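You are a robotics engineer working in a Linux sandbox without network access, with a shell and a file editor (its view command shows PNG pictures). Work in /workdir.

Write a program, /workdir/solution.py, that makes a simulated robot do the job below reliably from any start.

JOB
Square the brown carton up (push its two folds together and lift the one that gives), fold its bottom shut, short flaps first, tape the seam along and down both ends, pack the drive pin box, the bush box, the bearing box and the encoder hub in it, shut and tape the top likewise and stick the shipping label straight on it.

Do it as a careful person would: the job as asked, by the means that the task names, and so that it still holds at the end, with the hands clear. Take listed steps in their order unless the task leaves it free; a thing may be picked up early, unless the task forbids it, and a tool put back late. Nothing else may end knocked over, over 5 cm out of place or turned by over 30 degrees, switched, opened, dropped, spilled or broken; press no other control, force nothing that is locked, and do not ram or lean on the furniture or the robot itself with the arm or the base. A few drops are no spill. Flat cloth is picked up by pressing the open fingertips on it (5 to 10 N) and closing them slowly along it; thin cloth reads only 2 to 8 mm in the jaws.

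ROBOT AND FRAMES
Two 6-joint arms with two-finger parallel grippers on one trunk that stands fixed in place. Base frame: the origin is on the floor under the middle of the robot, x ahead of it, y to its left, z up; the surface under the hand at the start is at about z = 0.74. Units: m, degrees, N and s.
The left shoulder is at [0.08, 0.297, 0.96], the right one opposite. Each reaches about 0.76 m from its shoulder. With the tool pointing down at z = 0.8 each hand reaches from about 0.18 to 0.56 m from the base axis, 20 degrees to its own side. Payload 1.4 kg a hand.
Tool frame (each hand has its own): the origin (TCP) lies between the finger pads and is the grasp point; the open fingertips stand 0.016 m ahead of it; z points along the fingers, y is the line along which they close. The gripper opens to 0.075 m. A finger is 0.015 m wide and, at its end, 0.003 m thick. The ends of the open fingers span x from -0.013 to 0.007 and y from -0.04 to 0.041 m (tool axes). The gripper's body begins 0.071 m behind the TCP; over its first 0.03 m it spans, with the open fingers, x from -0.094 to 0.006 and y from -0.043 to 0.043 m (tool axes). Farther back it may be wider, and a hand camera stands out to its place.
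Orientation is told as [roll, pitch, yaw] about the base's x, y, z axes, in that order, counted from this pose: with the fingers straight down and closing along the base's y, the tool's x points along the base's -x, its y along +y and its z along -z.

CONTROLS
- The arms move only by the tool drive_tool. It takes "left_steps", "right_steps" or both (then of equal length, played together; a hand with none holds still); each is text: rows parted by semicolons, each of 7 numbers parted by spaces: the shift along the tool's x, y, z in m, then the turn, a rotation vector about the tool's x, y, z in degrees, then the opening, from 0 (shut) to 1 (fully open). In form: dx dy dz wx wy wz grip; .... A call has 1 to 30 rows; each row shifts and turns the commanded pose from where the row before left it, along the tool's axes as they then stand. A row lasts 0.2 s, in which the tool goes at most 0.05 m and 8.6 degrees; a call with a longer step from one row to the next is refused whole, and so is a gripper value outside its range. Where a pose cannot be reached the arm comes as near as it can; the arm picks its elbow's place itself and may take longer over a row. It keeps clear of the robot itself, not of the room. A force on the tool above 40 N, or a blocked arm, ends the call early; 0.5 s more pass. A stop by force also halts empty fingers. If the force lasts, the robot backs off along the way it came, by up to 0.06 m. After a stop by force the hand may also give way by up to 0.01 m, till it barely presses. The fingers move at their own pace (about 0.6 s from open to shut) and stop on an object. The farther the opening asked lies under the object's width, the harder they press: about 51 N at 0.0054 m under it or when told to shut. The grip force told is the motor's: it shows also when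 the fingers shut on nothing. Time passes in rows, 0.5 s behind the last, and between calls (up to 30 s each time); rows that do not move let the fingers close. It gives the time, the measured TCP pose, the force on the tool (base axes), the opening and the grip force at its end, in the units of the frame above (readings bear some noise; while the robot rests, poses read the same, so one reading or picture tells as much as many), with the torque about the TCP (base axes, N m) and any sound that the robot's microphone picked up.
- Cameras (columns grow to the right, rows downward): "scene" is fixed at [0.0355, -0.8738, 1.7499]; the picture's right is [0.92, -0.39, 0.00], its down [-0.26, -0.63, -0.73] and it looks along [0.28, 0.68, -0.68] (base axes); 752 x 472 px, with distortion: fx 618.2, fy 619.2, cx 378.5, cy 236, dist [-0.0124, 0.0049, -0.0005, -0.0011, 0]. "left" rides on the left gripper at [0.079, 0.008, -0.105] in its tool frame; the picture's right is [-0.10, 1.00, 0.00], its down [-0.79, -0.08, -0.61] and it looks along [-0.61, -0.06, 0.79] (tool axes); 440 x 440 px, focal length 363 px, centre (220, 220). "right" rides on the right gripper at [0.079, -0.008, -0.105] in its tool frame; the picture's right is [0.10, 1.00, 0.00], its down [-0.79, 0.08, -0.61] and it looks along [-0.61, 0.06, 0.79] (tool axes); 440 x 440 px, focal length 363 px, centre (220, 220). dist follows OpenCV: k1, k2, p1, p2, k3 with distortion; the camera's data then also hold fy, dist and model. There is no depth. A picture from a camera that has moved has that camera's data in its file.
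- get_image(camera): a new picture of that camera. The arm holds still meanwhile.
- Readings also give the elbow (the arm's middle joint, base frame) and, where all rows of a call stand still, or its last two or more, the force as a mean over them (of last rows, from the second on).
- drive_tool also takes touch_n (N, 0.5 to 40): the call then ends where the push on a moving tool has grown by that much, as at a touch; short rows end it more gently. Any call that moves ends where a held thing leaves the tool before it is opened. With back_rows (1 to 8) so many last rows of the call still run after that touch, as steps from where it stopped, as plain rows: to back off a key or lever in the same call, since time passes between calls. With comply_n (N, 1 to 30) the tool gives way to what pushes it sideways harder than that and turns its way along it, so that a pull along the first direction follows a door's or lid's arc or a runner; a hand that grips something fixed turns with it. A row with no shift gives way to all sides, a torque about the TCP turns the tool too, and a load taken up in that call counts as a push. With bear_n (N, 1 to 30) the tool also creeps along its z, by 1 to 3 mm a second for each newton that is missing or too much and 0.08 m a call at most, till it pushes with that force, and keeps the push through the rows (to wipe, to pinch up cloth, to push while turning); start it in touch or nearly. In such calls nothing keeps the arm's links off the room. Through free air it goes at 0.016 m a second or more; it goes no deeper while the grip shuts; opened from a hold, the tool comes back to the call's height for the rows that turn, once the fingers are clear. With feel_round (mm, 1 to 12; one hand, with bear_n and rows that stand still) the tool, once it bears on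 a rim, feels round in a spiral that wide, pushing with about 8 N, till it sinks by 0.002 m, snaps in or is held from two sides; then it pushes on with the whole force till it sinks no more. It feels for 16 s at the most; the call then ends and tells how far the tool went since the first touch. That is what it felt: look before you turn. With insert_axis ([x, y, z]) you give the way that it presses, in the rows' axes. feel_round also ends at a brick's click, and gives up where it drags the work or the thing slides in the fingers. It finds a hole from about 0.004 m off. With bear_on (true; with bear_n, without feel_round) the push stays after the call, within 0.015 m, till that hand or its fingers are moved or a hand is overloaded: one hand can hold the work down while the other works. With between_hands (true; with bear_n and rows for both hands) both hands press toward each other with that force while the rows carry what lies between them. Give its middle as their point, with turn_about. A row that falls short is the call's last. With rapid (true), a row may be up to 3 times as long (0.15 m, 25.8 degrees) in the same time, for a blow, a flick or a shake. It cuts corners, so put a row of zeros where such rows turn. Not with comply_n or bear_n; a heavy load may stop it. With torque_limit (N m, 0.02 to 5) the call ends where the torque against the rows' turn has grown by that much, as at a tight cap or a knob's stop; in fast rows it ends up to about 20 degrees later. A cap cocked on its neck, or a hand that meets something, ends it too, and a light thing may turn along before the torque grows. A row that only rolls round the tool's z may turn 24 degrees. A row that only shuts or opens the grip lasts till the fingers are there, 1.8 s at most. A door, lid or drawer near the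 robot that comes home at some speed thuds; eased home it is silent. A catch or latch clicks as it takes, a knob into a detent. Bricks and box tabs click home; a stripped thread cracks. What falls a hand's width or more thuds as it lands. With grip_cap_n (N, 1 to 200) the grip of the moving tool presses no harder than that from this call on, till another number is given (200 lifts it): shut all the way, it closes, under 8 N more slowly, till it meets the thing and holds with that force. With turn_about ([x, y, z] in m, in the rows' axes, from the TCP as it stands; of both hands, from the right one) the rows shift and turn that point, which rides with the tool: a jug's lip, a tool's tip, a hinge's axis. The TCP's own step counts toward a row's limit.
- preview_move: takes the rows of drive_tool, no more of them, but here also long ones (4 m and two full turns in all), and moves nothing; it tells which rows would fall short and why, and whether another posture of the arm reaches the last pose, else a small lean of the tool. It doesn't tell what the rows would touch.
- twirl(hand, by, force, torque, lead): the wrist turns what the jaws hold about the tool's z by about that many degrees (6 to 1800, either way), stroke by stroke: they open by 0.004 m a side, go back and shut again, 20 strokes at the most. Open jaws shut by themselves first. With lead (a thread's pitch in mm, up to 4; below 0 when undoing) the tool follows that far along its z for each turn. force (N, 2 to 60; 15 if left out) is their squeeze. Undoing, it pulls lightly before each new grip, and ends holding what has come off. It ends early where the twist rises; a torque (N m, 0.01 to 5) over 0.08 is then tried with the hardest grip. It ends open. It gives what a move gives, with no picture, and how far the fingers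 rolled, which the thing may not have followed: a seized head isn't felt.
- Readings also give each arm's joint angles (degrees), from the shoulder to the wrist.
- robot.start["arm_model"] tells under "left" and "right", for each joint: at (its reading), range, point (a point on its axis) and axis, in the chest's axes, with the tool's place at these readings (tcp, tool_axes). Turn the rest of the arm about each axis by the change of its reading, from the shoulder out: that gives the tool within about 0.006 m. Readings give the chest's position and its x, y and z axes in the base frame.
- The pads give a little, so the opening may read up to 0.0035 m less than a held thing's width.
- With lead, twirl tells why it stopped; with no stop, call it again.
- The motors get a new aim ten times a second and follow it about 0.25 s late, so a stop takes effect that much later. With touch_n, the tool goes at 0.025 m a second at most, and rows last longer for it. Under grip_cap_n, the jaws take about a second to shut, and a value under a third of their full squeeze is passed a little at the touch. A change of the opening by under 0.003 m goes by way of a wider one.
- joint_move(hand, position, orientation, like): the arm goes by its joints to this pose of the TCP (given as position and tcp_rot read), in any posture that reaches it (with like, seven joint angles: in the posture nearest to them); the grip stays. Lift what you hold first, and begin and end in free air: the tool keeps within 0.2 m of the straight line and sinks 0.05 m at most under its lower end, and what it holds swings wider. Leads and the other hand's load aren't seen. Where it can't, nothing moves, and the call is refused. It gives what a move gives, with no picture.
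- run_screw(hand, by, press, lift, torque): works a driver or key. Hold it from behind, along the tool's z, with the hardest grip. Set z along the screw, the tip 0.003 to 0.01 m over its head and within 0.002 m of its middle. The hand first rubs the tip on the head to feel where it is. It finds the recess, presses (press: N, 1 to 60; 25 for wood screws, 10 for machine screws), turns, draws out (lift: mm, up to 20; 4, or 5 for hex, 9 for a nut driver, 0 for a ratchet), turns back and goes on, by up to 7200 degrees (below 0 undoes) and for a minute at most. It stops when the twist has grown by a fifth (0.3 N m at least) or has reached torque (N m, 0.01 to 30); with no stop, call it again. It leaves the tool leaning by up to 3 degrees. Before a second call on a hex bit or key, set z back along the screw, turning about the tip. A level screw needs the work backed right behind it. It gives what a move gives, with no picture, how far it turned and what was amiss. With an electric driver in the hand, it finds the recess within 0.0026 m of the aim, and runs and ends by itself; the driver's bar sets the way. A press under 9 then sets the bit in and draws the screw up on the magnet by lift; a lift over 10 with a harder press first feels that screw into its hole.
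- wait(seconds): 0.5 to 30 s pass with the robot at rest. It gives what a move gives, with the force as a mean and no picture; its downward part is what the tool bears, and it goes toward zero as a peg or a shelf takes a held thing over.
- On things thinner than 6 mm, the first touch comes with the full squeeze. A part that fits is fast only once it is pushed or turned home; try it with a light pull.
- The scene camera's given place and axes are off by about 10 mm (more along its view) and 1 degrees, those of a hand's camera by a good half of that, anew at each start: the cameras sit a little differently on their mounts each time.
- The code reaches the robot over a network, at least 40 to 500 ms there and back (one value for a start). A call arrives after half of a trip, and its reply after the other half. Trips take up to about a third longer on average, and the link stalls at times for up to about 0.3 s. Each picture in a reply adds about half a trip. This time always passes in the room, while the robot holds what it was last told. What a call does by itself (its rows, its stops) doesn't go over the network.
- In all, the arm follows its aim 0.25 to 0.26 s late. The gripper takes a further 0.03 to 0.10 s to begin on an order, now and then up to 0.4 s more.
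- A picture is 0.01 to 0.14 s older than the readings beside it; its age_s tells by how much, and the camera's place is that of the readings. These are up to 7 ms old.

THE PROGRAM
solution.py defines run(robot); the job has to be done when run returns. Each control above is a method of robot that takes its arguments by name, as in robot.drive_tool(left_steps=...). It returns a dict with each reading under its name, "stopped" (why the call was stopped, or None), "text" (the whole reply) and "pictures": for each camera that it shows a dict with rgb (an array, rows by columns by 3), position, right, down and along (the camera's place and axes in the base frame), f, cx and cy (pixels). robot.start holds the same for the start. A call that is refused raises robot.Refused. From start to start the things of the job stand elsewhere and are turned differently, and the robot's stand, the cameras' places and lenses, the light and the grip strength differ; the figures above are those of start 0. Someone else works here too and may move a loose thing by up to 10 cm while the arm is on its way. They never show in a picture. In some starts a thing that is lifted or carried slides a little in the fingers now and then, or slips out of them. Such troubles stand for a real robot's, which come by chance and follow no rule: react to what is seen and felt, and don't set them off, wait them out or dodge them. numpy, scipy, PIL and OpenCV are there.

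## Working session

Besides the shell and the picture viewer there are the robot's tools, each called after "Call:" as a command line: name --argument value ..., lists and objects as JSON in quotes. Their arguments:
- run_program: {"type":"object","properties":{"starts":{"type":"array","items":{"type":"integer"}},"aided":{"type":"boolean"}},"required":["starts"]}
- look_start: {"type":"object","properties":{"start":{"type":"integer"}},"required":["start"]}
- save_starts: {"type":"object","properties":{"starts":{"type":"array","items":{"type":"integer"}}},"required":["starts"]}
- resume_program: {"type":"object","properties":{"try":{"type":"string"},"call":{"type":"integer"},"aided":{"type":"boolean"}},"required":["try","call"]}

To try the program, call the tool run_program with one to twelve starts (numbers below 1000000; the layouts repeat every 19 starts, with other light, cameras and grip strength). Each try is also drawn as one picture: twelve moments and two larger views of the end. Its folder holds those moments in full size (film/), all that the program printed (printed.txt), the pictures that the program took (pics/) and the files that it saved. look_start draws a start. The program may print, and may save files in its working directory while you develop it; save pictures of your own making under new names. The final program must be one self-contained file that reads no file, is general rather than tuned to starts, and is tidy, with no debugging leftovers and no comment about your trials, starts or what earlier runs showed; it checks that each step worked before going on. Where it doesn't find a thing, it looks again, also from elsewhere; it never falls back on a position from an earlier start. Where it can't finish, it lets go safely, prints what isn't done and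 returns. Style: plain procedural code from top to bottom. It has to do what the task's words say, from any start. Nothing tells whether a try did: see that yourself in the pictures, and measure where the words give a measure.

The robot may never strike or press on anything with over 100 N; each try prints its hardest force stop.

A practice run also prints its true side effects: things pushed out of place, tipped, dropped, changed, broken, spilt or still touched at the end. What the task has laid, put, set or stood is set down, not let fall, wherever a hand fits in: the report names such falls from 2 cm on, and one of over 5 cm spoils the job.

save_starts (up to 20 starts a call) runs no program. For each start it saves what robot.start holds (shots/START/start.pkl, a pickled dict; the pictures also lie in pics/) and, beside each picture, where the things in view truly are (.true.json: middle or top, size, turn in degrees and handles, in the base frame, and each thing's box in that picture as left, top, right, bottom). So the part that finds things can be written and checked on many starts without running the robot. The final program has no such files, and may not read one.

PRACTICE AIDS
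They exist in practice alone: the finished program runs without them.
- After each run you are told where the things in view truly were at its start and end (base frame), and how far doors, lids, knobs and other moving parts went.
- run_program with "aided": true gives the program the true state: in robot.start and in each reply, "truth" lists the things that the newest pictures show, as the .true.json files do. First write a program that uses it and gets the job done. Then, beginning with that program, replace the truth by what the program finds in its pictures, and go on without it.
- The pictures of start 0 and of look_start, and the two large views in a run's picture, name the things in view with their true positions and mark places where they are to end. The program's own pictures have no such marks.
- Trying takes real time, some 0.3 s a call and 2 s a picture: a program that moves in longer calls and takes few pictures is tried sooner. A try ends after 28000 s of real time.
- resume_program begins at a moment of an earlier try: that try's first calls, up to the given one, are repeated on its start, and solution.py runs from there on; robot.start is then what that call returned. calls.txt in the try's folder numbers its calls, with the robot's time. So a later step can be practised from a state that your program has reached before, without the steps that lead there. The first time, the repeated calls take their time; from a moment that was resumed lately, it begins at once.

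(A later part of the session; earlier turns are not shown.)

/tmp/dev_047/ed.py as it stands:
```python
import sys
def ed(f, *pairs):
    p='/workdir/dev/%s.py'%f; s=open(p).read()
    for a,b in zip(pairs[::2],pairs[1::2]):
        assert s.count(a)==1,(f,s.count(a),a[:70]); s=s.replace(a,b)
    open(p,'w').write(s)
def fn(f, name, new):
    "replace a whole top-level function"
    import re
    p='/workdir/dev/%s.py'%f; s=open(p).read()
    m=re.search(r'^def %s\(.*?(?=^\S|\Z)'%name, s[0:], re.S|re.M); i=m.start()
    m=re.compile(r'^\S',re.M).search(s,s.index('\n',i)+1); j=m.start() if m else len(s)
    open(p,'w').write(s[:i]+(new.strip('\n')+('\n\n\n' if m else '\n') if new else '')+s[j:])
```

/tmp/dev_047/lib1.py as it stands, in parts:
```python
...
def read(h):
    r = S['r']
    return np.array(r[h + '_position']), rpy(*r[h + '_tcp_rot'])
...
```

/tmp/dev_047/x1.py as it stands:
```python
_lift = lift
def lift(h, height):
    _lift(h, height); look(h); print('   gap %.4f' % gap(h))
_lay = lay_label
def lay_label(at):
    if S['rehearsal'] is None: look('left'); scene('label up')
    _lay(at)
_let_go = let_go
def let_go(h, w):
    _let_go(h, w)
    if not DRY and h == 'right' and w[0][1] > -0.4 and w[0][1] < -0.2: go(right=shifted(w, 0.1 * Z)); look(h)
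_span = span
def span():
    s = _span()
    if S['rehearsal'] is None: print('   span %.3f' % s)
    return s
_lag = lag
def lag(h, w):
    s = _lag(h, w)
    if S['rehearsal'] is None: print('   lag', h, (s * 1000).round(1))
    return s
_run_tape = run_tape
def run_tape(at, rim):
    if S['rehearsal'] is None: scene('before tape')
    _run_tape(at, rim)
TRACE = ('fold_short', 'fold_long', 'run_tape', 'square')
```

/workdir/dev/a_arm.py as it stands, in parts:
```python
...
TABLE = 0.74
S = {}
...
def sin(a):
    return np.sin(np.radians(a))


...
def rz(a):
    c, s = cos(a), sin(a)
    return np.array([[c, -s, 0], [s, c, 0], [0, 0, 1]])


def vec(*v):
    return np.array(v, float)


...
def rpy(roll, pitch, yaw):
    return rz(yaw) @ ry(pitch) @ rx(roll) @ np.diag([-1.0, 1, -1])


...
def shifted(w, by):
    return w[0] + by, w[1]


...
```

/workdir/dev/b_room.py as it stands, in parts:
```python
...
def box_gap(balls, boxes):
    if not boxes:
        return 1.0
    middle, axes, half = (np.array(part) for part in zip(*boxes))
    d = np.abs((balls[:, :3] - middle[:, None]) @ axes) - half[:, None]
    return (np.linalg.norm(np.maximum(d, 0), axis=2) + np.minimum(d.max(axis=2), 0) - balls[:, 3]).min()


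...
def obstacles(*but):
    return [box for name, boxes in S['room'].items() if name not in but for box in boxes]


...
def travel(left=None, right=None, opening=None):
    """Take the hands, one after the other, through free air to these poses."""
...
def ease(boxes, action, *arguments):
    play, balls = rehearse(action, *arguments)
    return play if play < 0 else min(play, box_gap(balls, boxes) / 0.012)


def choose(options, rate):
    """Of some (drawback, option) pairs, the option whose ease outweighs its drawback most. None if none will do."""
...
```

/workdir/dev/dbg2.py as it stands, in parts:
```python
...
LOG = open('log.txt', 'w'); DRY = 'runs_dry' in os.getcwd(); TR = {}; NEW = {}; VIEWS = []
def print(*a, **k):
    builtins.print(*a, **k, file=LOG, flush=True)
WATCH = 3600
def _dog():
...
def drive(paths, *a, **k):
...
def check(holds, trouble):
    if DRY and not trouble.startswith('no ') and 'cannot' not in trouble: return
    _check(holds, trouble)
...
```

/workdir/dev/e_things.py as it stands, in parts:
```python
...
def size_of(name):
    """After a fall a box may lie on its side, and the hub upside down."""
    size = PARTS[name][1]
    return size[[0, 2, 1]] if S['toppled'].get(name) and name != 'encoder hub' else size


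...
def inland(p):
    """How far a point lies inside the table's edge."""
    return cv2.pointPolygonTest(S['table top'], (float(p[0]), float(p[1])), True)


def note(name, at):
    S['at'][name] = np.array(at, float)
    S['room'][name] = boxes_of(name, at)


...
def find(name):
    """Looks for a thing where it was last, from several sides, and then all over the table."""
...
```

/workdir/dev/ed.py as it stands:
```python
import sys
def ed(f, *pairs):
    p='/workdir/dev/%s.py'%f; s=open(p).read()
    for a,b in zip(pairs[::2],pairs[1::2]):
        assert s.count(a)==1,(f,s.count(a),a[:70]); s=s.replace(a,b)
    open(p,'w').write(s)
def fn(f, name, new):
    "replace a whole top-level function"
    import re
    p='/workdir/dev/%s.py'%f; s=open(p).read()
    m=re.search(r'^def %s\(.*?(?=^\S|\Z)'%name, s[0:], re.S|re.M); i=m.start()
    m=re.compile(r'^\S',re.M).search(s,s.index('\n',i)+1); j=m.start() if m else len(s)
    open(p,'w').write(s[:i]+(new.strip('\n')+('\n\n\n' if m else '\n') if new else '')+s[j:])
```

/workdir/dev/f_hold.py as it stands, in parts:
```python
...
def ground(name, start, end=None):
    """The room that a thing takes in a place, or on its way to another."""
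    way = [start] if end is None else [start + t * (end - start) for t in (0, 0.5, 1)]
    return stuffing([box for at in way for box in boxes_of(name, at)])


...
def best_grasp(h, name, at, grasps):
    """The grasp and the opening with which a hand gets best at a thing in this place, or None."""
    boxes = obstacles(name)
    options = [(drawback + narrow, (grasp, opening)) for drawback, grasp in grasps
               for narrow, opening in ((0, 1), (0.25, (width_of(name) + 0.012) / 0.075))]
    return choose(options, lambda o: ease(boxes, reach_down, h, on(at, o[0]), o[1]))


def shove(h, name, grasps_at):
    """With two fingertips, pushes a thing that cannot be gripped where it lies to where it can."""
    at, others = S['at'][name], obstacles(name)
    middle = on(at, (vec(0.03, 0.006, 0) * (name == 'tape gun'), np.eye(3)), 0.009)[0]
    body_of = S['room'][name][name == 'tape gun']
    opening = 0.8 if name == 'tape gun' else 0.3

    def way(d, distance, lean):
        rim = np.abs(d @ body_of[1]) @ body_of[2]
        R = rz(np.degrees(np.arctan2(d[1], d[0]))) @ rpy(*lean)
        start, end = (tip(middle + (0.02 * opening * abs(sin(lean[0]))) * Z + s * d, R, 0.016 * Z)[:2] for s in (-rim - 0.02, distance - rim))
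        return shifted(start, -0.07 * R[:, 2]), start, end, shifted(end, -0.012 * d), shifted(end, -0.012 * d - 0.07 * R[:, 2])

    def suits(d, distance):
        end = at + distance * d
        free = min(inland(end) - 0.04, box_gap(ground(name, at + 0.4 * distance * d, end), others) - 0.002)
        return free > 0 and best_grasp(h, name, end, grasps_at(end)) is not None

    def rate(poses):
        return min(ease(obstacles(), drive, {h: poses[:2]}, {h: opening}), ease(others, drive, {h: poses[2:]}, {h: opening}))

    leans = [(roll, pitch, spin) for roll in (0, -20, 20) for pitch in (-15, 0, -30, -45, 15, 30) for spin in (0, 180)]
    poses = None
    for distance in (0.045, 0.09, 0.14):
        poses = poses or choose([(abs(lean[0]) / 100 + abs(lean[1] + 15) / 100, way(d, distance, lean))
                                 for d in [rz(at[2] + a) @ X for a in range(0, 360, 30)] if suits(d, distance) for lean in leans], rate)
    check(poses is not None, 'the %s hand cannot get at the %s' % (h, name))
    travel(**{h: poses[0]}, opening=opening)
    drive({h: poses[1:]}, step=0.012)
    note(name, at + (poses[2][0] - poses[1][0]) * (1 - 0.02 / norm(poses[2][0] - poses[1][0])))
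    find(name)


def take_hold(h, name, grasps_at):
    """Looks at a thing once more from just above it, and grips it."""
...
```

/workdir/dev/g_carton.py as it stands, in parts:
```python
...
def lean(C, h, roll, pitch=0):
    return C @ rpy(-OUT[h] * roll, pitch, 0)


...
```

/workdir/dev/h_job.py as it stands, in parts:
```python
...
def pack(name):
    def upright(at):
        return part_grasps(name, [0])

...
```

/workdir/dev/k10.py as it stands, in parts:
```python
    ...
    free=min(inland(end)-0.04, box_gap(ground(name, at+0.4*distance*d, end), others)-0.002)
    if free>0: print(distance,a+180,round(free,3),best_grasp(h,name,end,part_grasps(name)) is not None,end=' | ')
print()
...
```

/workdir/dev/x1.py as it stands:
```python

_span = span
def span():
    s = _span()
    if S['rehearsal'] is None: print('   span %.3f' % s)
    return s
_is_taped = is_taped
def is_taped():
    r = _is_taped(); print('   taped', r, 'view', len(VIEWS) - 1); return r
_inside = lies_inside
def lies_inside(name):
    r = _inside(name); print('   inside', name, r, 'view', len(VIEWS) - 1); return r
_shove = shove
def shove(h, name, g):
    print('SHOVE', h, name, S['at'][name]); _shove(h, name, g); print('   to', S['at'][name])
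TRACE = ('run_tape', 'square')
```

```bash
cd /workdir; cat > /tmp/e.py <<'E'
exec(open('/workdir/dev/ed.py').read())
fn('f_hold','part_grasp','''
def part_grasp(name, yaw=0, pitch=0, roll=0, along=0.0):
    R = rpy(roll, pitch, yaw)
    height = 0.028 if name == 'encoder hub' else max(0.021, size_of(name)[2] - 0.002)
    return vec(along, 0, height) + 0.004 * R[:, 0], R
''')
fn('f_hold','part_grasps','''
def part_grasps(name, upright=False):
    """All grasps of a part, each with its drawback."""
    length, width, _ = size_of(name)
    yaws = range(0, 360, 20 if name == 'encoder hub' else 90 if length == width else 180)
    ways = [(pitch, roll, along) for pitch in (0, -15, 15, -30, 30, -45) for roll in (0, -14, 14)
            for along in (0, -0.022, 0.022)[:3 if length > 0.06 else 1]]
    return [(np.abs(way) @ (0.01, 0.03, 12), part_grasp(name, yaw, *way)) for yaw in yaws for way in ways[:1 if upright else None]]
''')
fn('f_hold','shove','''
def shove(h, name, grasps_at):
    """Pushes a thing that cannot be gripped where it lies to where it can."""
    at, others = S['at'][name], obstacles(name)
    middle, axes, half = S['room'][name][1 if name == 'tape gun' else 0]

    def way(d, distance, roll, pitch, spin):
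        opening = 0 if spin % 180 else 0.8 if name == 'tape gun' else 0.3
        R = rz(np.degrees(np.arctan2(d[1], d[0]))) @ rpy(roll, pitch, spin)
        rim = vec(*middle[:2], TABLE + 0.01 + 0.04 * opening * abs(sin(roll))) - np.abs(d @ axes) @ half * d
        start, end = ((rim + s * d - 0.016 * R[:, 2], R) for s in (-0.018, distance))
        back = shifted(end, -0.012 * d)
        return [shifted(start, -0.07 * R[:, 2]), start, end, back, shifted(back, -0.07 * R[:, 2])], opening, at + distance * d

    def suits(end):
        free = min(inland(end) - 0.04, box_gap(ground(name, 0.6 * at + 0.4 * end, end), others) - 0.002)
        return free > 0 and best_grasp(h, name, end, grasps_at(end)) is not None

    def rate(option):
        poses, opening, _ = option
        return min(ease(obstacles(), drive, {h: poses[:2]}, {h: opening}), ease(others, drive, {h: poses[2:]}, {h: opening}))

    leans = [(roll, pitch, spin) for roll in (0, -20, 20) for pitch in (-15, 0, -30, -45, 15, 30) for spin in (0, 90, 180, 270)]
    chosen = None
    for distance in (0.045, 0.09, 0.14):
        chosen = chosen or choose([((abs(lean[0]) + abs(lean[1]) + lean[2] % 180 / 4) / 100, way(d, distance, *lean))
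                                   for d in [rz(at[2] + a) @ X for a in range(0, 360, 30)] if suits(at + distance * d) for lean in leans], rate)
    check(chosen is not None, 'the %s hand cannot get at the %s' % (h, name))
    poses, opening, end = chosen
    travel(**{h: poses[0]}, opening=opening)
    drive({h: poses[1:]}, step=0.012)
    note(name, end)
    find(name)
''')
ed('h_job',"part_grasps(name, [0])","part_grasps(name, upright=True)")
ed('x1',"if S['rehearsal'] is None: print('   span","if S['rehearsal'] is None and not DRY: print('   span","print('   taped', r, 'view', len(VIEWS) - 1)","DRY or print('   taped', r, 'view', len(VIEWS) - 1)","print('   inside', name","DRY or print('   inside', name")
ed('dbg2',"def print(*a, **k):\n","def print(*a, **k):\n    if DRY and 'not to be made out there' in str(a[0]): return\n")
E
OMP_NUM_THREADS=1 timeout 60 python3 /tmp/e.py; ./B dev/dbg2.py dev/x1.py; time ./DD 3 12 0 1 4 5 7 8 13 14 15 18 | sed 's/work.*clear/clear/' | cut -c1-150
```

```text
3 PLAN 4s clear ['encoder hub']
HIT reach_down:1203 {'left encoder hub': 0}
SHOVE left drive pin box [  0.607   0.274 180.   ]
pack: the left hand cannot get at the drive pin box
Not done: pack the drive pin box; pack the bush box; pack the bearing box; pack the encoder hub; bring the carton back; fold the short top flaps; shut
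12 PLAN 45s clear []
SHOVE left bearing box [  0.198   0.064 -15.   ]
HIT shove:1249 {'left bearing box': -10}
HIT take_hold:1262 {'left self': 0}
HIT reach_down:1201 {'left self': 0}
0 PLAN 4s clear []
1 PLAN 48s clear ['encoder hub']
4 PLAN 6s clear ['encoder hub']
5 PLAN 44s clear ['bearing box', 'encoder hub']
MARGIN rest:936 right [24.246 12.542 81.522 85.536 90.193 24.943]
7 make room: no room to close the carton
Not done: make room; square the carton up; turn its bottom up; fold the short bottom flaps; shut and tape the bottom; lay the carton on its side; stan
8 PLAN 5s clear ['encoder hub']
13 PLAN 25s clear ['bearing box', 'encoder hub']
14 PLAN 43s clear ['bearing box', 'encoder hub']
15 PLAN 24s clear ['bush box', 'bearing box']
HIT peel_label:1626 {'arms': -19}
HIT peel_label:1628 {'arms': -17}
HIT peel_label:1630 {'arms': -38}
HIT look_at:958 {'arms': -23}
18 PLAN 47s clear ['encoder hub']
MARGIN set_down:1297 right None
shift gun: a pose is out of reach of the right arm
make room: shift gun has failed 1 times
Not done: make room; square the carton up; turn its bottom up; fold the short bottom flaps; shut and tape the bottom; lay the carton on its side; stan
real	7m6.411s
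user	13m52.610s
sys	0m3.919s
```

```bash
cd /workdir; wc -l dev/[a-h]_*.py; cat B; cat D; cat DD
```

```text
  331 dev/a_arm.py
  157 dev/b_room.py
  303 dev/d_see.py
  358 dev/e_things.py
  191 dev/f_hold.py
  331 dev/g_carton.py
  349 dev/h_job.py
 2020 total
#!/bin/bash
cd /workdir; ./mk.sh dev/a_arm.py dev/b_room.py dev/d_see.py dev/e_things.py dev/f_hold.py dev/g_carton.py dev/h_job.py "$@"
#!/bin/bash
cd /workdir; OMP_NUM_THREADS=1 timeout 300 python3 dry.py "$@"
#!/bin/bash
cd /workdir; echo "$@" | tr ' ' '\n' | xargs -P2 -I{} sh -c './D {} > v/dry{}.txt 2>&1'; for n in "$@"; do grep -v '^END\|^$\|^   ' v/dry$n.txt | cut -c1-250; done
```

```bash
cd /workdir; cat dev/h_job.py
```

```text
# ---------------------------------------------------------------- the plan

def around(centre, *steps):
    """Places round a preferred one, each with its drawback."""
    offsets = np.stack(np.meshgrid(*steps), axis=3).reshape(-1, 3)
    return [(norm(offset * (5, 5, 0.02)), centre + offset) for offset in offsets]


def all_closing(at):
    for rim in RIM.values():
        fold_short(at, rim)
        fold_long(at, rim)
        hold('right', 'tape gun', TAPING_GRASP)
        run_tape(at, rim)
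        bear('right', None)
    lay_label(at)
    dab_label(at, 0.105)


def all_packing(at):
    carry_carton(S['work'], INVERTED, at, 90)
    carry_carton(at, LYING_SHUT, at, 90)
    for name in PARTS:
        drive({'right': packing_poses(name, at)})
    carry_carton(at, UPRIGHT, S['work'], 0)


def all_opening(spot):
    square(S['at']['flat carton'], S['postures'], spot)
    carry_carton(squared_place(spot), LYING, S['work'], 90)


def plan():
    """Chooses where the carton is squared, closed and packed, and where the gun waits. Notes the room that this takes."""
    fixed, flat, home = S['room']['leaflet'] + S['room']['label'], S['at']['flat carton'], S['at']['tape gun']
    steps, zone = np.arange(-4, 5), []

    def settle(what, options, action, bulk, boxes):
        def rate(at):
            free = min(inland(at) - 0.07, box_gap(bulk(at), boxes)) / 0.012
            return free if free < 0.2 else min(free, ease(fixed, action, at))

        place = choose(options, rate)
        check(place is not None, 'no room to %s the carton' % what)
        zone.extend([bulk(place), rehearse(action, place)[1]])
        return place

    S['work'] = settle('close', around(vec(0.428, -0.175, 30), 0.007 * steps, 0.015 * steps, (0, -4, 4)), all_closing,
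                       lambda at: ground('standing carton', at), fixed + S['room']['tape gun'])
    S['aside'] = settle('pack', around(vec(0.38, -0.28, 12), 0.015 * steps, 0.02 * steps, (0, -8, 8)), all_packing,
                        lambda at: np.vstack([ground('lying carton', at), ground('standing carton', at, S['work'])]), fixed)
    S['postures'] = {h: fold_posture(h, flat) for h in HANDS}
    spots = [(drawback + norm((at - flat) * (2, 2, 0.008)), at)
             for drawback, at in around(vec(0.38, -0.13, 5), 0.015 * steps, 0.025 * steps, (0, -10, 10, 20))]
    S['spot'] = settle('square', spots, all_opening,
                       lambda at: np.vstack([ground('flat carton', at), ground('lying carton', squared_place(at))]), fixed)
    zone += [ground('flat carton', flat, S['spot']), ground('lying carton', squared_place(S['spot']), S['work'])]
    S['zone'] = np.vstack([balls[balls[:, 2] - balls[:, 3] < TABLE + 0.08] for balls in zone])
    S['gun home'] = home
    S['park'] = parking(home)


def parking(start):
    """A place to which the gun can be slid, where it is out of the way and can be taken up for taping."""
    boxes = obstacles('tape gun', 'flat carton', *PARTS)

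    def rate(at):
        free = min(inland(at) - 0.06, box_gap(S['zone'], boxes_of('tape gun', at))) / 0.012
        free = free if free < 0.2 else min(free, ease(boxes, reach_down, 'right', on(at, TAPING_GRASP), 1))
        return free if free < 0.2 else min(free, max([-9] + [ease(boxes, slide_gun, g, start, at) for _, g in sliding_grasps(start, at)[:1]]))

    steps = 0.03 * np.arange(-5, 6)
    place = choose([(drawback / 2 + norm((at - start)[:2]), at) for drawback, at in around(vec(0.35, -0.62, 35), steps, steps, (-10, 0, 10, 25))], rate)
    check(place is not None, 'no place for the tape gun to wait')
    return place


# ---------------------------------------------------------------- the job

def withdraw(h):
    """Draws a hand back till it is clear: straight up out of the carton, else the way that gains most room."""
    boxes, other = obstacles(), other_arm(h)
    for _ in range(5):
        p, R = S['goal'][h]
        middle, C, half = (S['room'].get('carton') or S['room'].get('flat carton') or TRUNK)[0]
        within = (np.abs((p + 0.016 * R[:, 2] - middle) @ C) < half - 0.012)[:2].all()
        ways = [(p + 0.035 * unit(d), R) for d in ([Z] if within else [Z, -R[:, 2], OUT[h] * Y + 0.3 * Z, Z - R[:, 2], Z - X])]
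        ways = [(clearance(h, ik(h, *w), S['grip'][h], boxes, other), -i, w) for i, w in enumerate(ways) if margin(h, *w) > 2]
        if not ways:
            return
        go(**{h: max(ways)[2]}, step=0.015)
        if max(ways)[0] > 0.012:
            return


def recover(hands):
    """After some trouble: puts back what the hands still hold, and takes them clear."""
    for h in hands:
        name = S['holding'][h]
        if name not in (None, 'label') and gap(h) < 0.012:
            S['fallen'].add(name)
            S['at'][name] = vec(*point(h, S['load'][h][1])[:2], S['at'][name][2])
            bear(h, None)
        if S['holding'][h] is None and S['grip'][h] < 0.7 and gap(h) > 0.012:
            grip(h, 1)
    for h in hands:
        withdraw(h)
    for h in hands:
        if S['holding'][h] not in (None, 'label'):
            put_down(h, S['at'][S['holding'][h]])
    rest(*hands)


def trace():
    """Looks for what has slipped out of the fingers."""
    for name in sorted(S['fallen'] - S['packed'] - set(S['room'])):
        if name in PARTS and S.get('tipped') == UPRIGHT and lies_inside(name):
            S['packed'].add(name)
        else:
            find(name)


def regain():
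    """After some trouble the carton may stand elsewhere, and its flaps may have sprung up."""
    if 'carton' in S['room']:
        at = S['at']['carton'].copy()
        at[upper_flaps()] = 0
        S['room']['carton'] = boxes_of('carton', at)
    recover(HANDS)
    if 'carton' in S['room']:
        find_carton()
    trace()


def regain_gun():
    """The left hand goes on holding the flaps meanwhile."""
    recover(['right'])
    trace()


def attempt(step, *arguments, mend=regain, tries=3):
    for count in range(tries):
        try:
            if count:
                mend()
            return step(*arguments)
        except (Failed, S['robot'].Refused) as trouble:
            print('%s: %s' % (step.__name__.replace('_', ' '), trouble))
    raise Failed('%s has failed %d times' % (step.__name__.replace('_', ' '), tries))


def in_the_way(name, at):
    return box_gap(S['zone'], boxes_of(name, at)) < 0.015


def clear_away(name):
    if in_the_way(name, S['at'][name]):
        here = S['at'][name]
        places = [(2 * norm((vec(x, y) - here[:2])) + abs(yaw) / 900, vec(x, y, here[2] + yaw)) for x in np.arange(0.2, 0.56, 0.03)
                  for y in np.arange(0, 0.46, 0.03) for yaw in range(-150, 181, 30)]
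        move_part('left', name, places, lambda at: (box_gap(S['zone'], boxes_of(name, at)) - 0.02) / 0.012)


def make_room():
    plan()
    rest('right')
    for name in sorted(PARTS, key=lambda name: -S['at'][name][1]):
        attempt(clear_away, name, tries=5)
    rest('left')
    attempt(shift_gun, S['park'])


def square_up():
    find_carton('flat carton')
    flat = S['at']['flat carton']
    square(flat, {h: fold_posture(h, flat) for h in HANDS}, S['spot'])
    forget('flat carton')
    S.update(tipped=LYING, leaning=15)
    note('carton', [*squared_place(S['spot']), 81] + [0] * 8)
    find_carton()
    check(S['at']['carton'][3] > 65, 'the carton does not stay square')


def stands(place, tipped):
    return S['tipped'] == tipped and (np.abs(S['at']['carton'][:3] - S[place]) < (0.014, 0.02, 6)).all()


def move_carton(place, tipped):
    for _ in range(3):
        if stands(place, tipped):
            return
        before = S['tipped']
        S['tippings'] = [tipped, before][:1 + (tipped != before)]
        carry_carton(S['at']['carton'], before, S[place], tipped - before)
        S['tipped'] = tipped
        note('carton', [*S[place], *S['at']['carton'][3:]])
        find_carton()
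    check(stands(place, tipped), 'the carton does not stay where it is put')


def flaps_now(angles):
    at = S['at']['carton'].copy()
    at[upper_flaps()] = angles
    note('carton', at)


def fold_short_flaps():
    move_carton('work', S['tipped'])
    fold_short(S['at']['carton'], RIM[S['tipped']])
    flaps_now((100, 100, 0, 0))
    find_carton()
    check(S['at']['carton'][upper_flaps()][:2].min() > 60, 'a short flap does not stay down')


def fetch_gun():
    if best_grasp('right', 'tape gun', S['at']['tape gun'], [(0, TAPING_GRASP)]) is None:
        shift_gun(S['park'])
    take_hold('right', 'tape gun', lambda at: [(0, TAPING_GRASP)])
    lift('right', 0.06)


def see_carton_from_the_right():
    o, C = placed(S['at']['carton'], RIM[S['tipped']] - TABLE - 0.05)
    views = [look_at('right', o, 0.42, side) for side in (vec(-0.4, -1, 1), vec(-1, -0.6, 1))]
    check(locate('carton', views), 'the carton is not where it was')


def is_taped():
    """Whether tape is to be seen all along the seam and down both ends. It is much less blue than the card beside it."""
    views = find_carton() + [carton_view('carton', 'right', -80)]
    o, C = placed(S['at']['carton'], RIM[S['tipped']] + 0.004 - TABLE)
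    stretches = [(Z, [(0, s, 0) for s in np.linspace(-0.108, 0.108, 28)])]
    stretches += [(end * Y, [(0, end * 0.124, -z) for z in np.linspace(0.016, 0.04, 10)]) for end in (1, -1)]
    for normal, spots in stretches:
        points = o + (np.array(spots)[:, None] + np.outer((-0.006, 0.006, -0.05, 0.05), X)) @ C.T
        shown = []
        for view in views:
            if unit(camera(view)[0] - points[0, 0]) @ C @ normal > 0.25:
                yellow = sample(chroma(view)[1], project(view, points))
                shown.append(yellow[:, :2].min(axis=1) > np.median(yellow[:, 2:]) + 0.2)
        if shown and np.any(shown, axis=0).mean() < 0.88:
            return False
    return True


def shut_and_tape():
    rim = RIM[S['tipped']]
    shut = S['at']['carton'][upper_flaps()].min() > 80
    if shut and is_taped():
        return
    move_carton('work', S['tipped'])
    (hold_shut if shut else fold_long)(S['at']['carton'], rim)
    flaps_now((100, 100, 90, 90))
    see_carton_from_the_right()
    attempt(fetch_gun, mend=regain_gun, tries=4)
    run_tape(S['at']['carton'], rim, -0.004 if shut else 0.004)
    S['leaning'] = 0.5
    put_down('right', S['park'])
    check(is_taped(), 'the tape does not cover the seam and both ends')


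def lies_inside(name):
    at = S['at']['carton']
    rest('left')
    travel(right=packing_poses(name, at)[0], opening=1)
    view = look('right')
    inside = cover(view, [block(*placed(at, 0.03), (0.08, 0.115, 0.03))]) > 0
    return cv2.morphologyEx((mask(view, PARTS[name][0]) & inside).astype(np.uint8), cv2.MORPH_OPEN, np.ones((5, 5))).sum() > 450


def pack(name):
    def upright(at):
        return part_grasps(name, upright=True)

    if name in S['packed']:
        return
    if best_grasp('right', name, S['at'][name], upright(None)) is None and S['at'][name][1] > -0.3 or S['at'][name][1] > 0.06:
        rest('right')
        steps = 0.025 * np.arange(-4, 7)
        move_part('left', name, around(vec(0.27, -0.05, 0), steps, steps, range(-150, 181, 30)),
                  lambda at: max(ease(obstacles(name), reach_down, 'right', on(at, g), 1) for _, g in upright(at)))
    rest('left')
    take_hold('right', name, upright)
    lift('right', 0.06)
    above, inside = packing_poses(name, S['at']['carton'])
    travel(right=above)
    still_there(hands=['right'])
    let_go('right', inside)
    S['packed'].add(name)
    go(right=above)
    if not lies_inside(name):
        print('The %s was set down in the carton, but is not to be made out there.' % name)


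def label_lies_straight():
    """Measures the label on the carton's top."""
    views = find_carton()
    o, C = placed(S['at']['carton'], RIM[UPRIGHT] + 0.004 - TABLE)
    cells = np.stack(np.meshgrid(np.arange(-0.12, 0.12, 0.002), np.arange(-0.09, 0.09, 0.002)), axis=2)
    points = o + cells @ np.array([C[:, 1], C[:, 0]])
    paper = np.any([sample(mask(v, 'grey').astype(np.uint8), project(v, points), cv2.INTER_NEAREST) for v in views], axis=0)
    paper = cv2.morphologyEx(paper.astype(np.uint8), cv2.MORPH_OPEN, np.ones((2, 2)))
    patches = cv2.findContours(paper, cv2.RETR_EXTERNAL, cv2.CHAIN_APPROX_NONE)[0]
    if not patches:
        return False
    _, sides, angle = cv2.minAreaRect(max(patches, key=cv2.contourArea))
    return abs(wrap(angle, 90)) < 8 and (np.abs(0.002 * np.sort(sides) - (0.077, 0.114)) < 0.018).all()


def stick_label():
    if S['label'] == 'on the feeder':
        find('label')
        peel_label(S['at']['label'])
    if S['label'] == 'in the hand':
        see_carton_from_the_right()
        lay_label(S['at']['carton'])
        S['label'] = 'on the carton'
    rest('left')
    dab_label(S['at']['carton'], 0.03, 0.05, 0.07, 0.088, 0.105)
    go(right=dab(S['at']['carton'], 0.105, 0.07))
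    check(label_lies_straight(), 'the label is not seen lying straight on the carton')


def gun_back():
    shift_gun(S['gun home'])


JOB = [('find the things', survey), ('make room', make_room), ('square the carton up', square_up),
       ('turn its bottom up', move_carton, 'work', INVERTED), ('fold the short bottom flaps', fold_short_flaps),
       ('shut and tape the bottom', shut_and_tape), ('lay the carton on its side', move_carton, 'aside', LYING_SHUT),
       ('stand it upright', move_carton, 'aside', UPRIGHT), *(('pack the ' + name, pack, name) for name in PARTS),
       ('bring the carton back', move_carton, 'work', UPRIGHT), ('fold the short top flaps', fold_short_flaps),
       ('shut and tape the top', shut_and_tape), ('stick the label on', stick_label), ('put the tape gun back', gun_back)]


def run(robot):
    begin(robot)
    for done, (_, step, *arguments) in enumerate(JOB):
        try:
            attempt(step, *arguments, tries=4)
        except (Failed, robot.Refused):
            print('Not done: ' + '; '.join(entry[0] for entry in JOB[done:]))
            break
    try:
        recover(HANDS)
    except (Failed, robot.Refused) as trouble:
        print('The hands stay where they are:', trouble)
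```

```bash
cd /workdir; cat dev/f_hold.py
```

```text
# ---------------------------------------------------------------- picking up and putting down
# A grasp is the tool's pose as seen from the place of the thing that it holds.

ROLLER = vec(0.143, -0.048, 0.029)


def width_of(name):
    if name == 'encoder hub' and not S['toppled'].get(name):
        return 0.025
    return 0.021 if name == 'tape gun' else size_of(name)[1]


def part_grasp(name, yaw=0, pitch=0, roll=0, along=0.0):
    R = rpy(roll, pitch, yaw)
    height = 0.028 if name == 'encoder hub' else max(0.021, size_of(name)[2] - 0.002)
    return vec(along, 0, height) + 0.004 * R[:, 0], R


def part_grasps(name, upright=False):
    """All grasps of a part, each with its drawback."""
    length, width, _ = size_of(name)
    yaws = range(0, 360, 20 if name == 'encoder hub' else 90 if length == width else 180)
    ways = [(pitch, roll, along) for pitch in (0, -15, 15, -30, 30, -45) for roll in (0, -14, 14)
            for along in (0, -0.022, 0.022)[:3 if length > 0.06 else 1]]
    return [(np.abs(way) @ (0.01, 0.03, 12), part_grasp(name, yaw, *way)) for yaw in yaws for way in ways[:1 if upright else None]]


def gun_grasp(pitch, yaw):
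    """The fingers take the handle just behind the roll, and lean toward the nose."""
    return vec(-0.053 if yaw else -0.058, -0.017, 0.023), rpy(0, -pitch, 0) @ rz(yaw)


TAPING_GRASP = gun_grasp(20, 180)


def ground(name, start, end=None):
    """The room that a thing takes in a place, or on its way to another."""
    way = [start] if end is None else [start + t * (end - start) for t in (0, 0.5, 1)]
    return stuffing([box for at in way for box in boxes_of(name, at)])


def hold(h, name, grasp):
    p, R = grasp
    weight, middle = (3.9, vec(0.022, 0.002, 0.029)) if name == 'tape gun' else (1.5, 0.013 * Z)
    bear(h, name, weight, R.T @ (middle - p), moved(stuffing(boxes_of(name, vec(0, 0, 0))), -R.T @ (p + TABLE * Z), R.T))
    S['grasp'][h] = grasp


def reach_down(h, w, opening):
    go(**{h: shifted(w, 0.09 * Z)})
    go(**{h: shifted(w, 0.035 * Z)}, grips={h: opening})
    go(**{h: w}, step=0.01)


def hover(h, name, w):
    """The pose above a grasp from which the hand's camera sees all of the thing."""
    high = shifted(w, 0.15 * Z)
    return high if name == 'tape gun' and margin(h, *high) > 4 else shifted(w, 0.09 * Z)


def best_grasp(h, name, at, grasps):
    """The grasp and the opening with which a hand gets best at a thing in this place, or None."""
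    boxes = obstacles(name)
    options = [(drawback + narrow, (grasp, opening)) for drawback, grasp in grasps
               for narrow, opening in ((0, 1), (0.25, (width_of(name) + 0.012) / 0.075))]
    return choose(options, lambda o: ease(boxes, reach_down, h, on(at, o[0]), o[1]))


def shove(h, name, grasps_at):
    """Pushes a thing that cannot be gripped where it lies to where it can."""
    at, others = S['at'][name], obstacles(name)
    middle, axes, half = S['room'][name][1 if name == 'tape gun' else 0]

    def way(d, distance, roll, pitch, spin):
        opening = 0 if spin % 180 else 0.8 if name == 'tape gun' else 0.3
        R = rz(np.degrees(np.arctan2(d[1], d[0]))) @ rpy(roll, pitch, spin)
        rim = vec(*middle[:2], TABLE + 0.01 + 0.04 * opening * abs(sin(roll))) - np.abs(d @ axes) @ half * d
        start, end = ((rim + s * d - 0.016 * R[:, 2], R) for s in (-0.018, distance))
        back = shifted(end, -0.012 * d)
        return [shifted(start, -0.07 * R[:, 2]), start, end, back, shifted(back, -0.07 * R[:, 2])], opening, at + distance * d

    def suits(end):
        free = min(inland(end) - 0.04, box_gap(ground(name, 0.6 * at + 0.4 * end, end), others) - 0.002)
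        return free > 0 and best_grasp(h, name, end, grasps_at(end)) is not None

    def rate(option):
        poses, opening, _ = option
        return min(ease(obstacles(), drive, {h: poses[:2]}, {h: opening}), ease(others, drive, {h: poses[2:]}, {h: opening}))

    leans = [(roll, pitch, spin) for roll in (0, -20, 20) for pitch in (-15, 0, -30, -45, 15, 30) for spin in (0, 90, 180, 270)]
    chosen = None
    for distance in (0.045, 0.09, 0.14):
        chosen = chosen or choose([((abs(lean[0]) + abs(lean[1]) + lean[2] % 180 / 4) / 100, way(d, distance, *lean))
                                   for d in [rz(at[2] + a) @ X for a in range(0, 360, 30)] if suits(at + distance * d) for lean in leans], rate)
    check(chosen is not None, 'the %s hand cannot get at the %s' % (h, name))
    poses, opening, end = chosen
    travel(**{h: poses[0]}, opening=opening)
    drive({h: poses[1:]}, step=0.012)
    note(name, end)
    find(name)


def take_hold(h, name, grasps_at):
    """Looks at a thing once more from just above it, and grips it."""
    for _ in range(6):
        before = S['at'][name]
        way = best_grasp(h, name, before, grasps_at(before))
        if way is None:
            shove(h, name, grasps_at)
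            continue
        travel(**{h: hover(h, name, on(before, way[0]))}, opening=1)
        if not locate(name, [look(h)]):
            find(name)
        elif (np.abs(S['at'][name] - before) < (0.008, 0.008, 8)).all():
            reach_down(h, on(S['at'][name], way[0]), way[1])
            grip(h, 0)
            check(abs(gap(h) - width_of(name)) < 0.006 or name in S['fallen'] & set(PARTS) and gap(h) > 0.012, 'the fingers missed the ' + name)
            hold(h, name, way[0])
            return forget(name)
    raise Failed('the %s is not to be made out from above' % name)


def lift(h, height):
    w = S['goal'][h]
    go(**{h: shifted(w, 0.03 * Z)}, step=0.015)
    go(**{h: shifted(w, height * Z)})
    check(gap(h) > 0.012, 'the %s slipped out of the fingers' % S['holding'][h])


def let_go(h, w):
    """Lowers what a hand holds till it stands, opens a little and draws back."""
    name = S['holding'][h]
    go(**{h: shifted(w, 0.015 * Z)}, step=0.03)
    go(**{h: shifted(w, 0.003 * Z)}, step=0.005)
    check(gap(h) > 0.012, 'the %s slipped out of the fingers' % name)
    bear(h, None)
    go(**{h: w})
    grip(h, min(1, (gap(h) + 0.012) / 0.075))
    go(**{h: shifted(w, 0.04 * Z)}, step=0.015)


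def set_down(h, at):
    name, w = S['holding'][h], on(at, S['grasp'][h])
    let_go(h, w)
    note(name, at)
    go(**{h: hover(h, name, w)}, grips={h: 1})
    if not locate(name, [look(h)]):
        find(name)


def put_down(h, at):
    travel(**{h: shifted(on(at, S['grasp'][h]), 0.06 * Z)})
    set_down(h, at)


def move_part(h, name, places, suits):
    """Carries a part to the best of these (drawback, place) pairs that lies free and suits."""
    def rate(at):
        free = min(inland(at) - 0.03, box_gap(stuffing(boxes_of(name, at)), obstacles(name)) - 0.025) / 0.012
        free = free if free < 0.2 else min(free, ease(obstacles(name), reach_down, h, on(at, S['grasp'][h]), 1))
        return free if free < 0.2 else min(free, suits(at))

    take_hold(h, name, lambda at: part_grasps(name))
    place = choose(places, rate)
    check(place is not None, 'no free place for the ' + name)
    lift(h, 0.06)
    put_down(h, place)


def slide_gun(grasp, start, end):
    """The gun is too long to be carried by this grasp: it stays on the table."""
    hold('right', 'tape gun', grasp)
    way = [start + t * vec(*(end - start)[:2], wrap(end[2] - start[2])) for t in np.linspace(0, 1, 6)]
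    drive({'right': [on(at, grasp, 0.002) for at in way]}, step=0.012, swing=4)


def sliding_grasps(start, end):
    grasps = [(abs(pitch - 10) / 100, gun_grasp(pitch, yaw)) for pitch in (10, 25, 40) for yaw in (0, 180)]
    return [(drawback, g) for drawback, g in grasps if rehearse(slide_gun, g, start, end)[0] > 0.4]


def shift_gun(end):
    for _ in range(3):
        if norm((S['at']['tape gun'] - end)[:2]) < 0.012 and abs(wrap(S['at']['tape gun'][2] - end[2])) < 4:
            return
        take_hold('right', 'tape gun', lambda at: sliding_grasps(at, end))
        slide_gun(S['grasp']['right'], S['at']['tape gun'], end)
        set_down('right', end)
    raise Failed('the tape gun does not stay where it is put')
```

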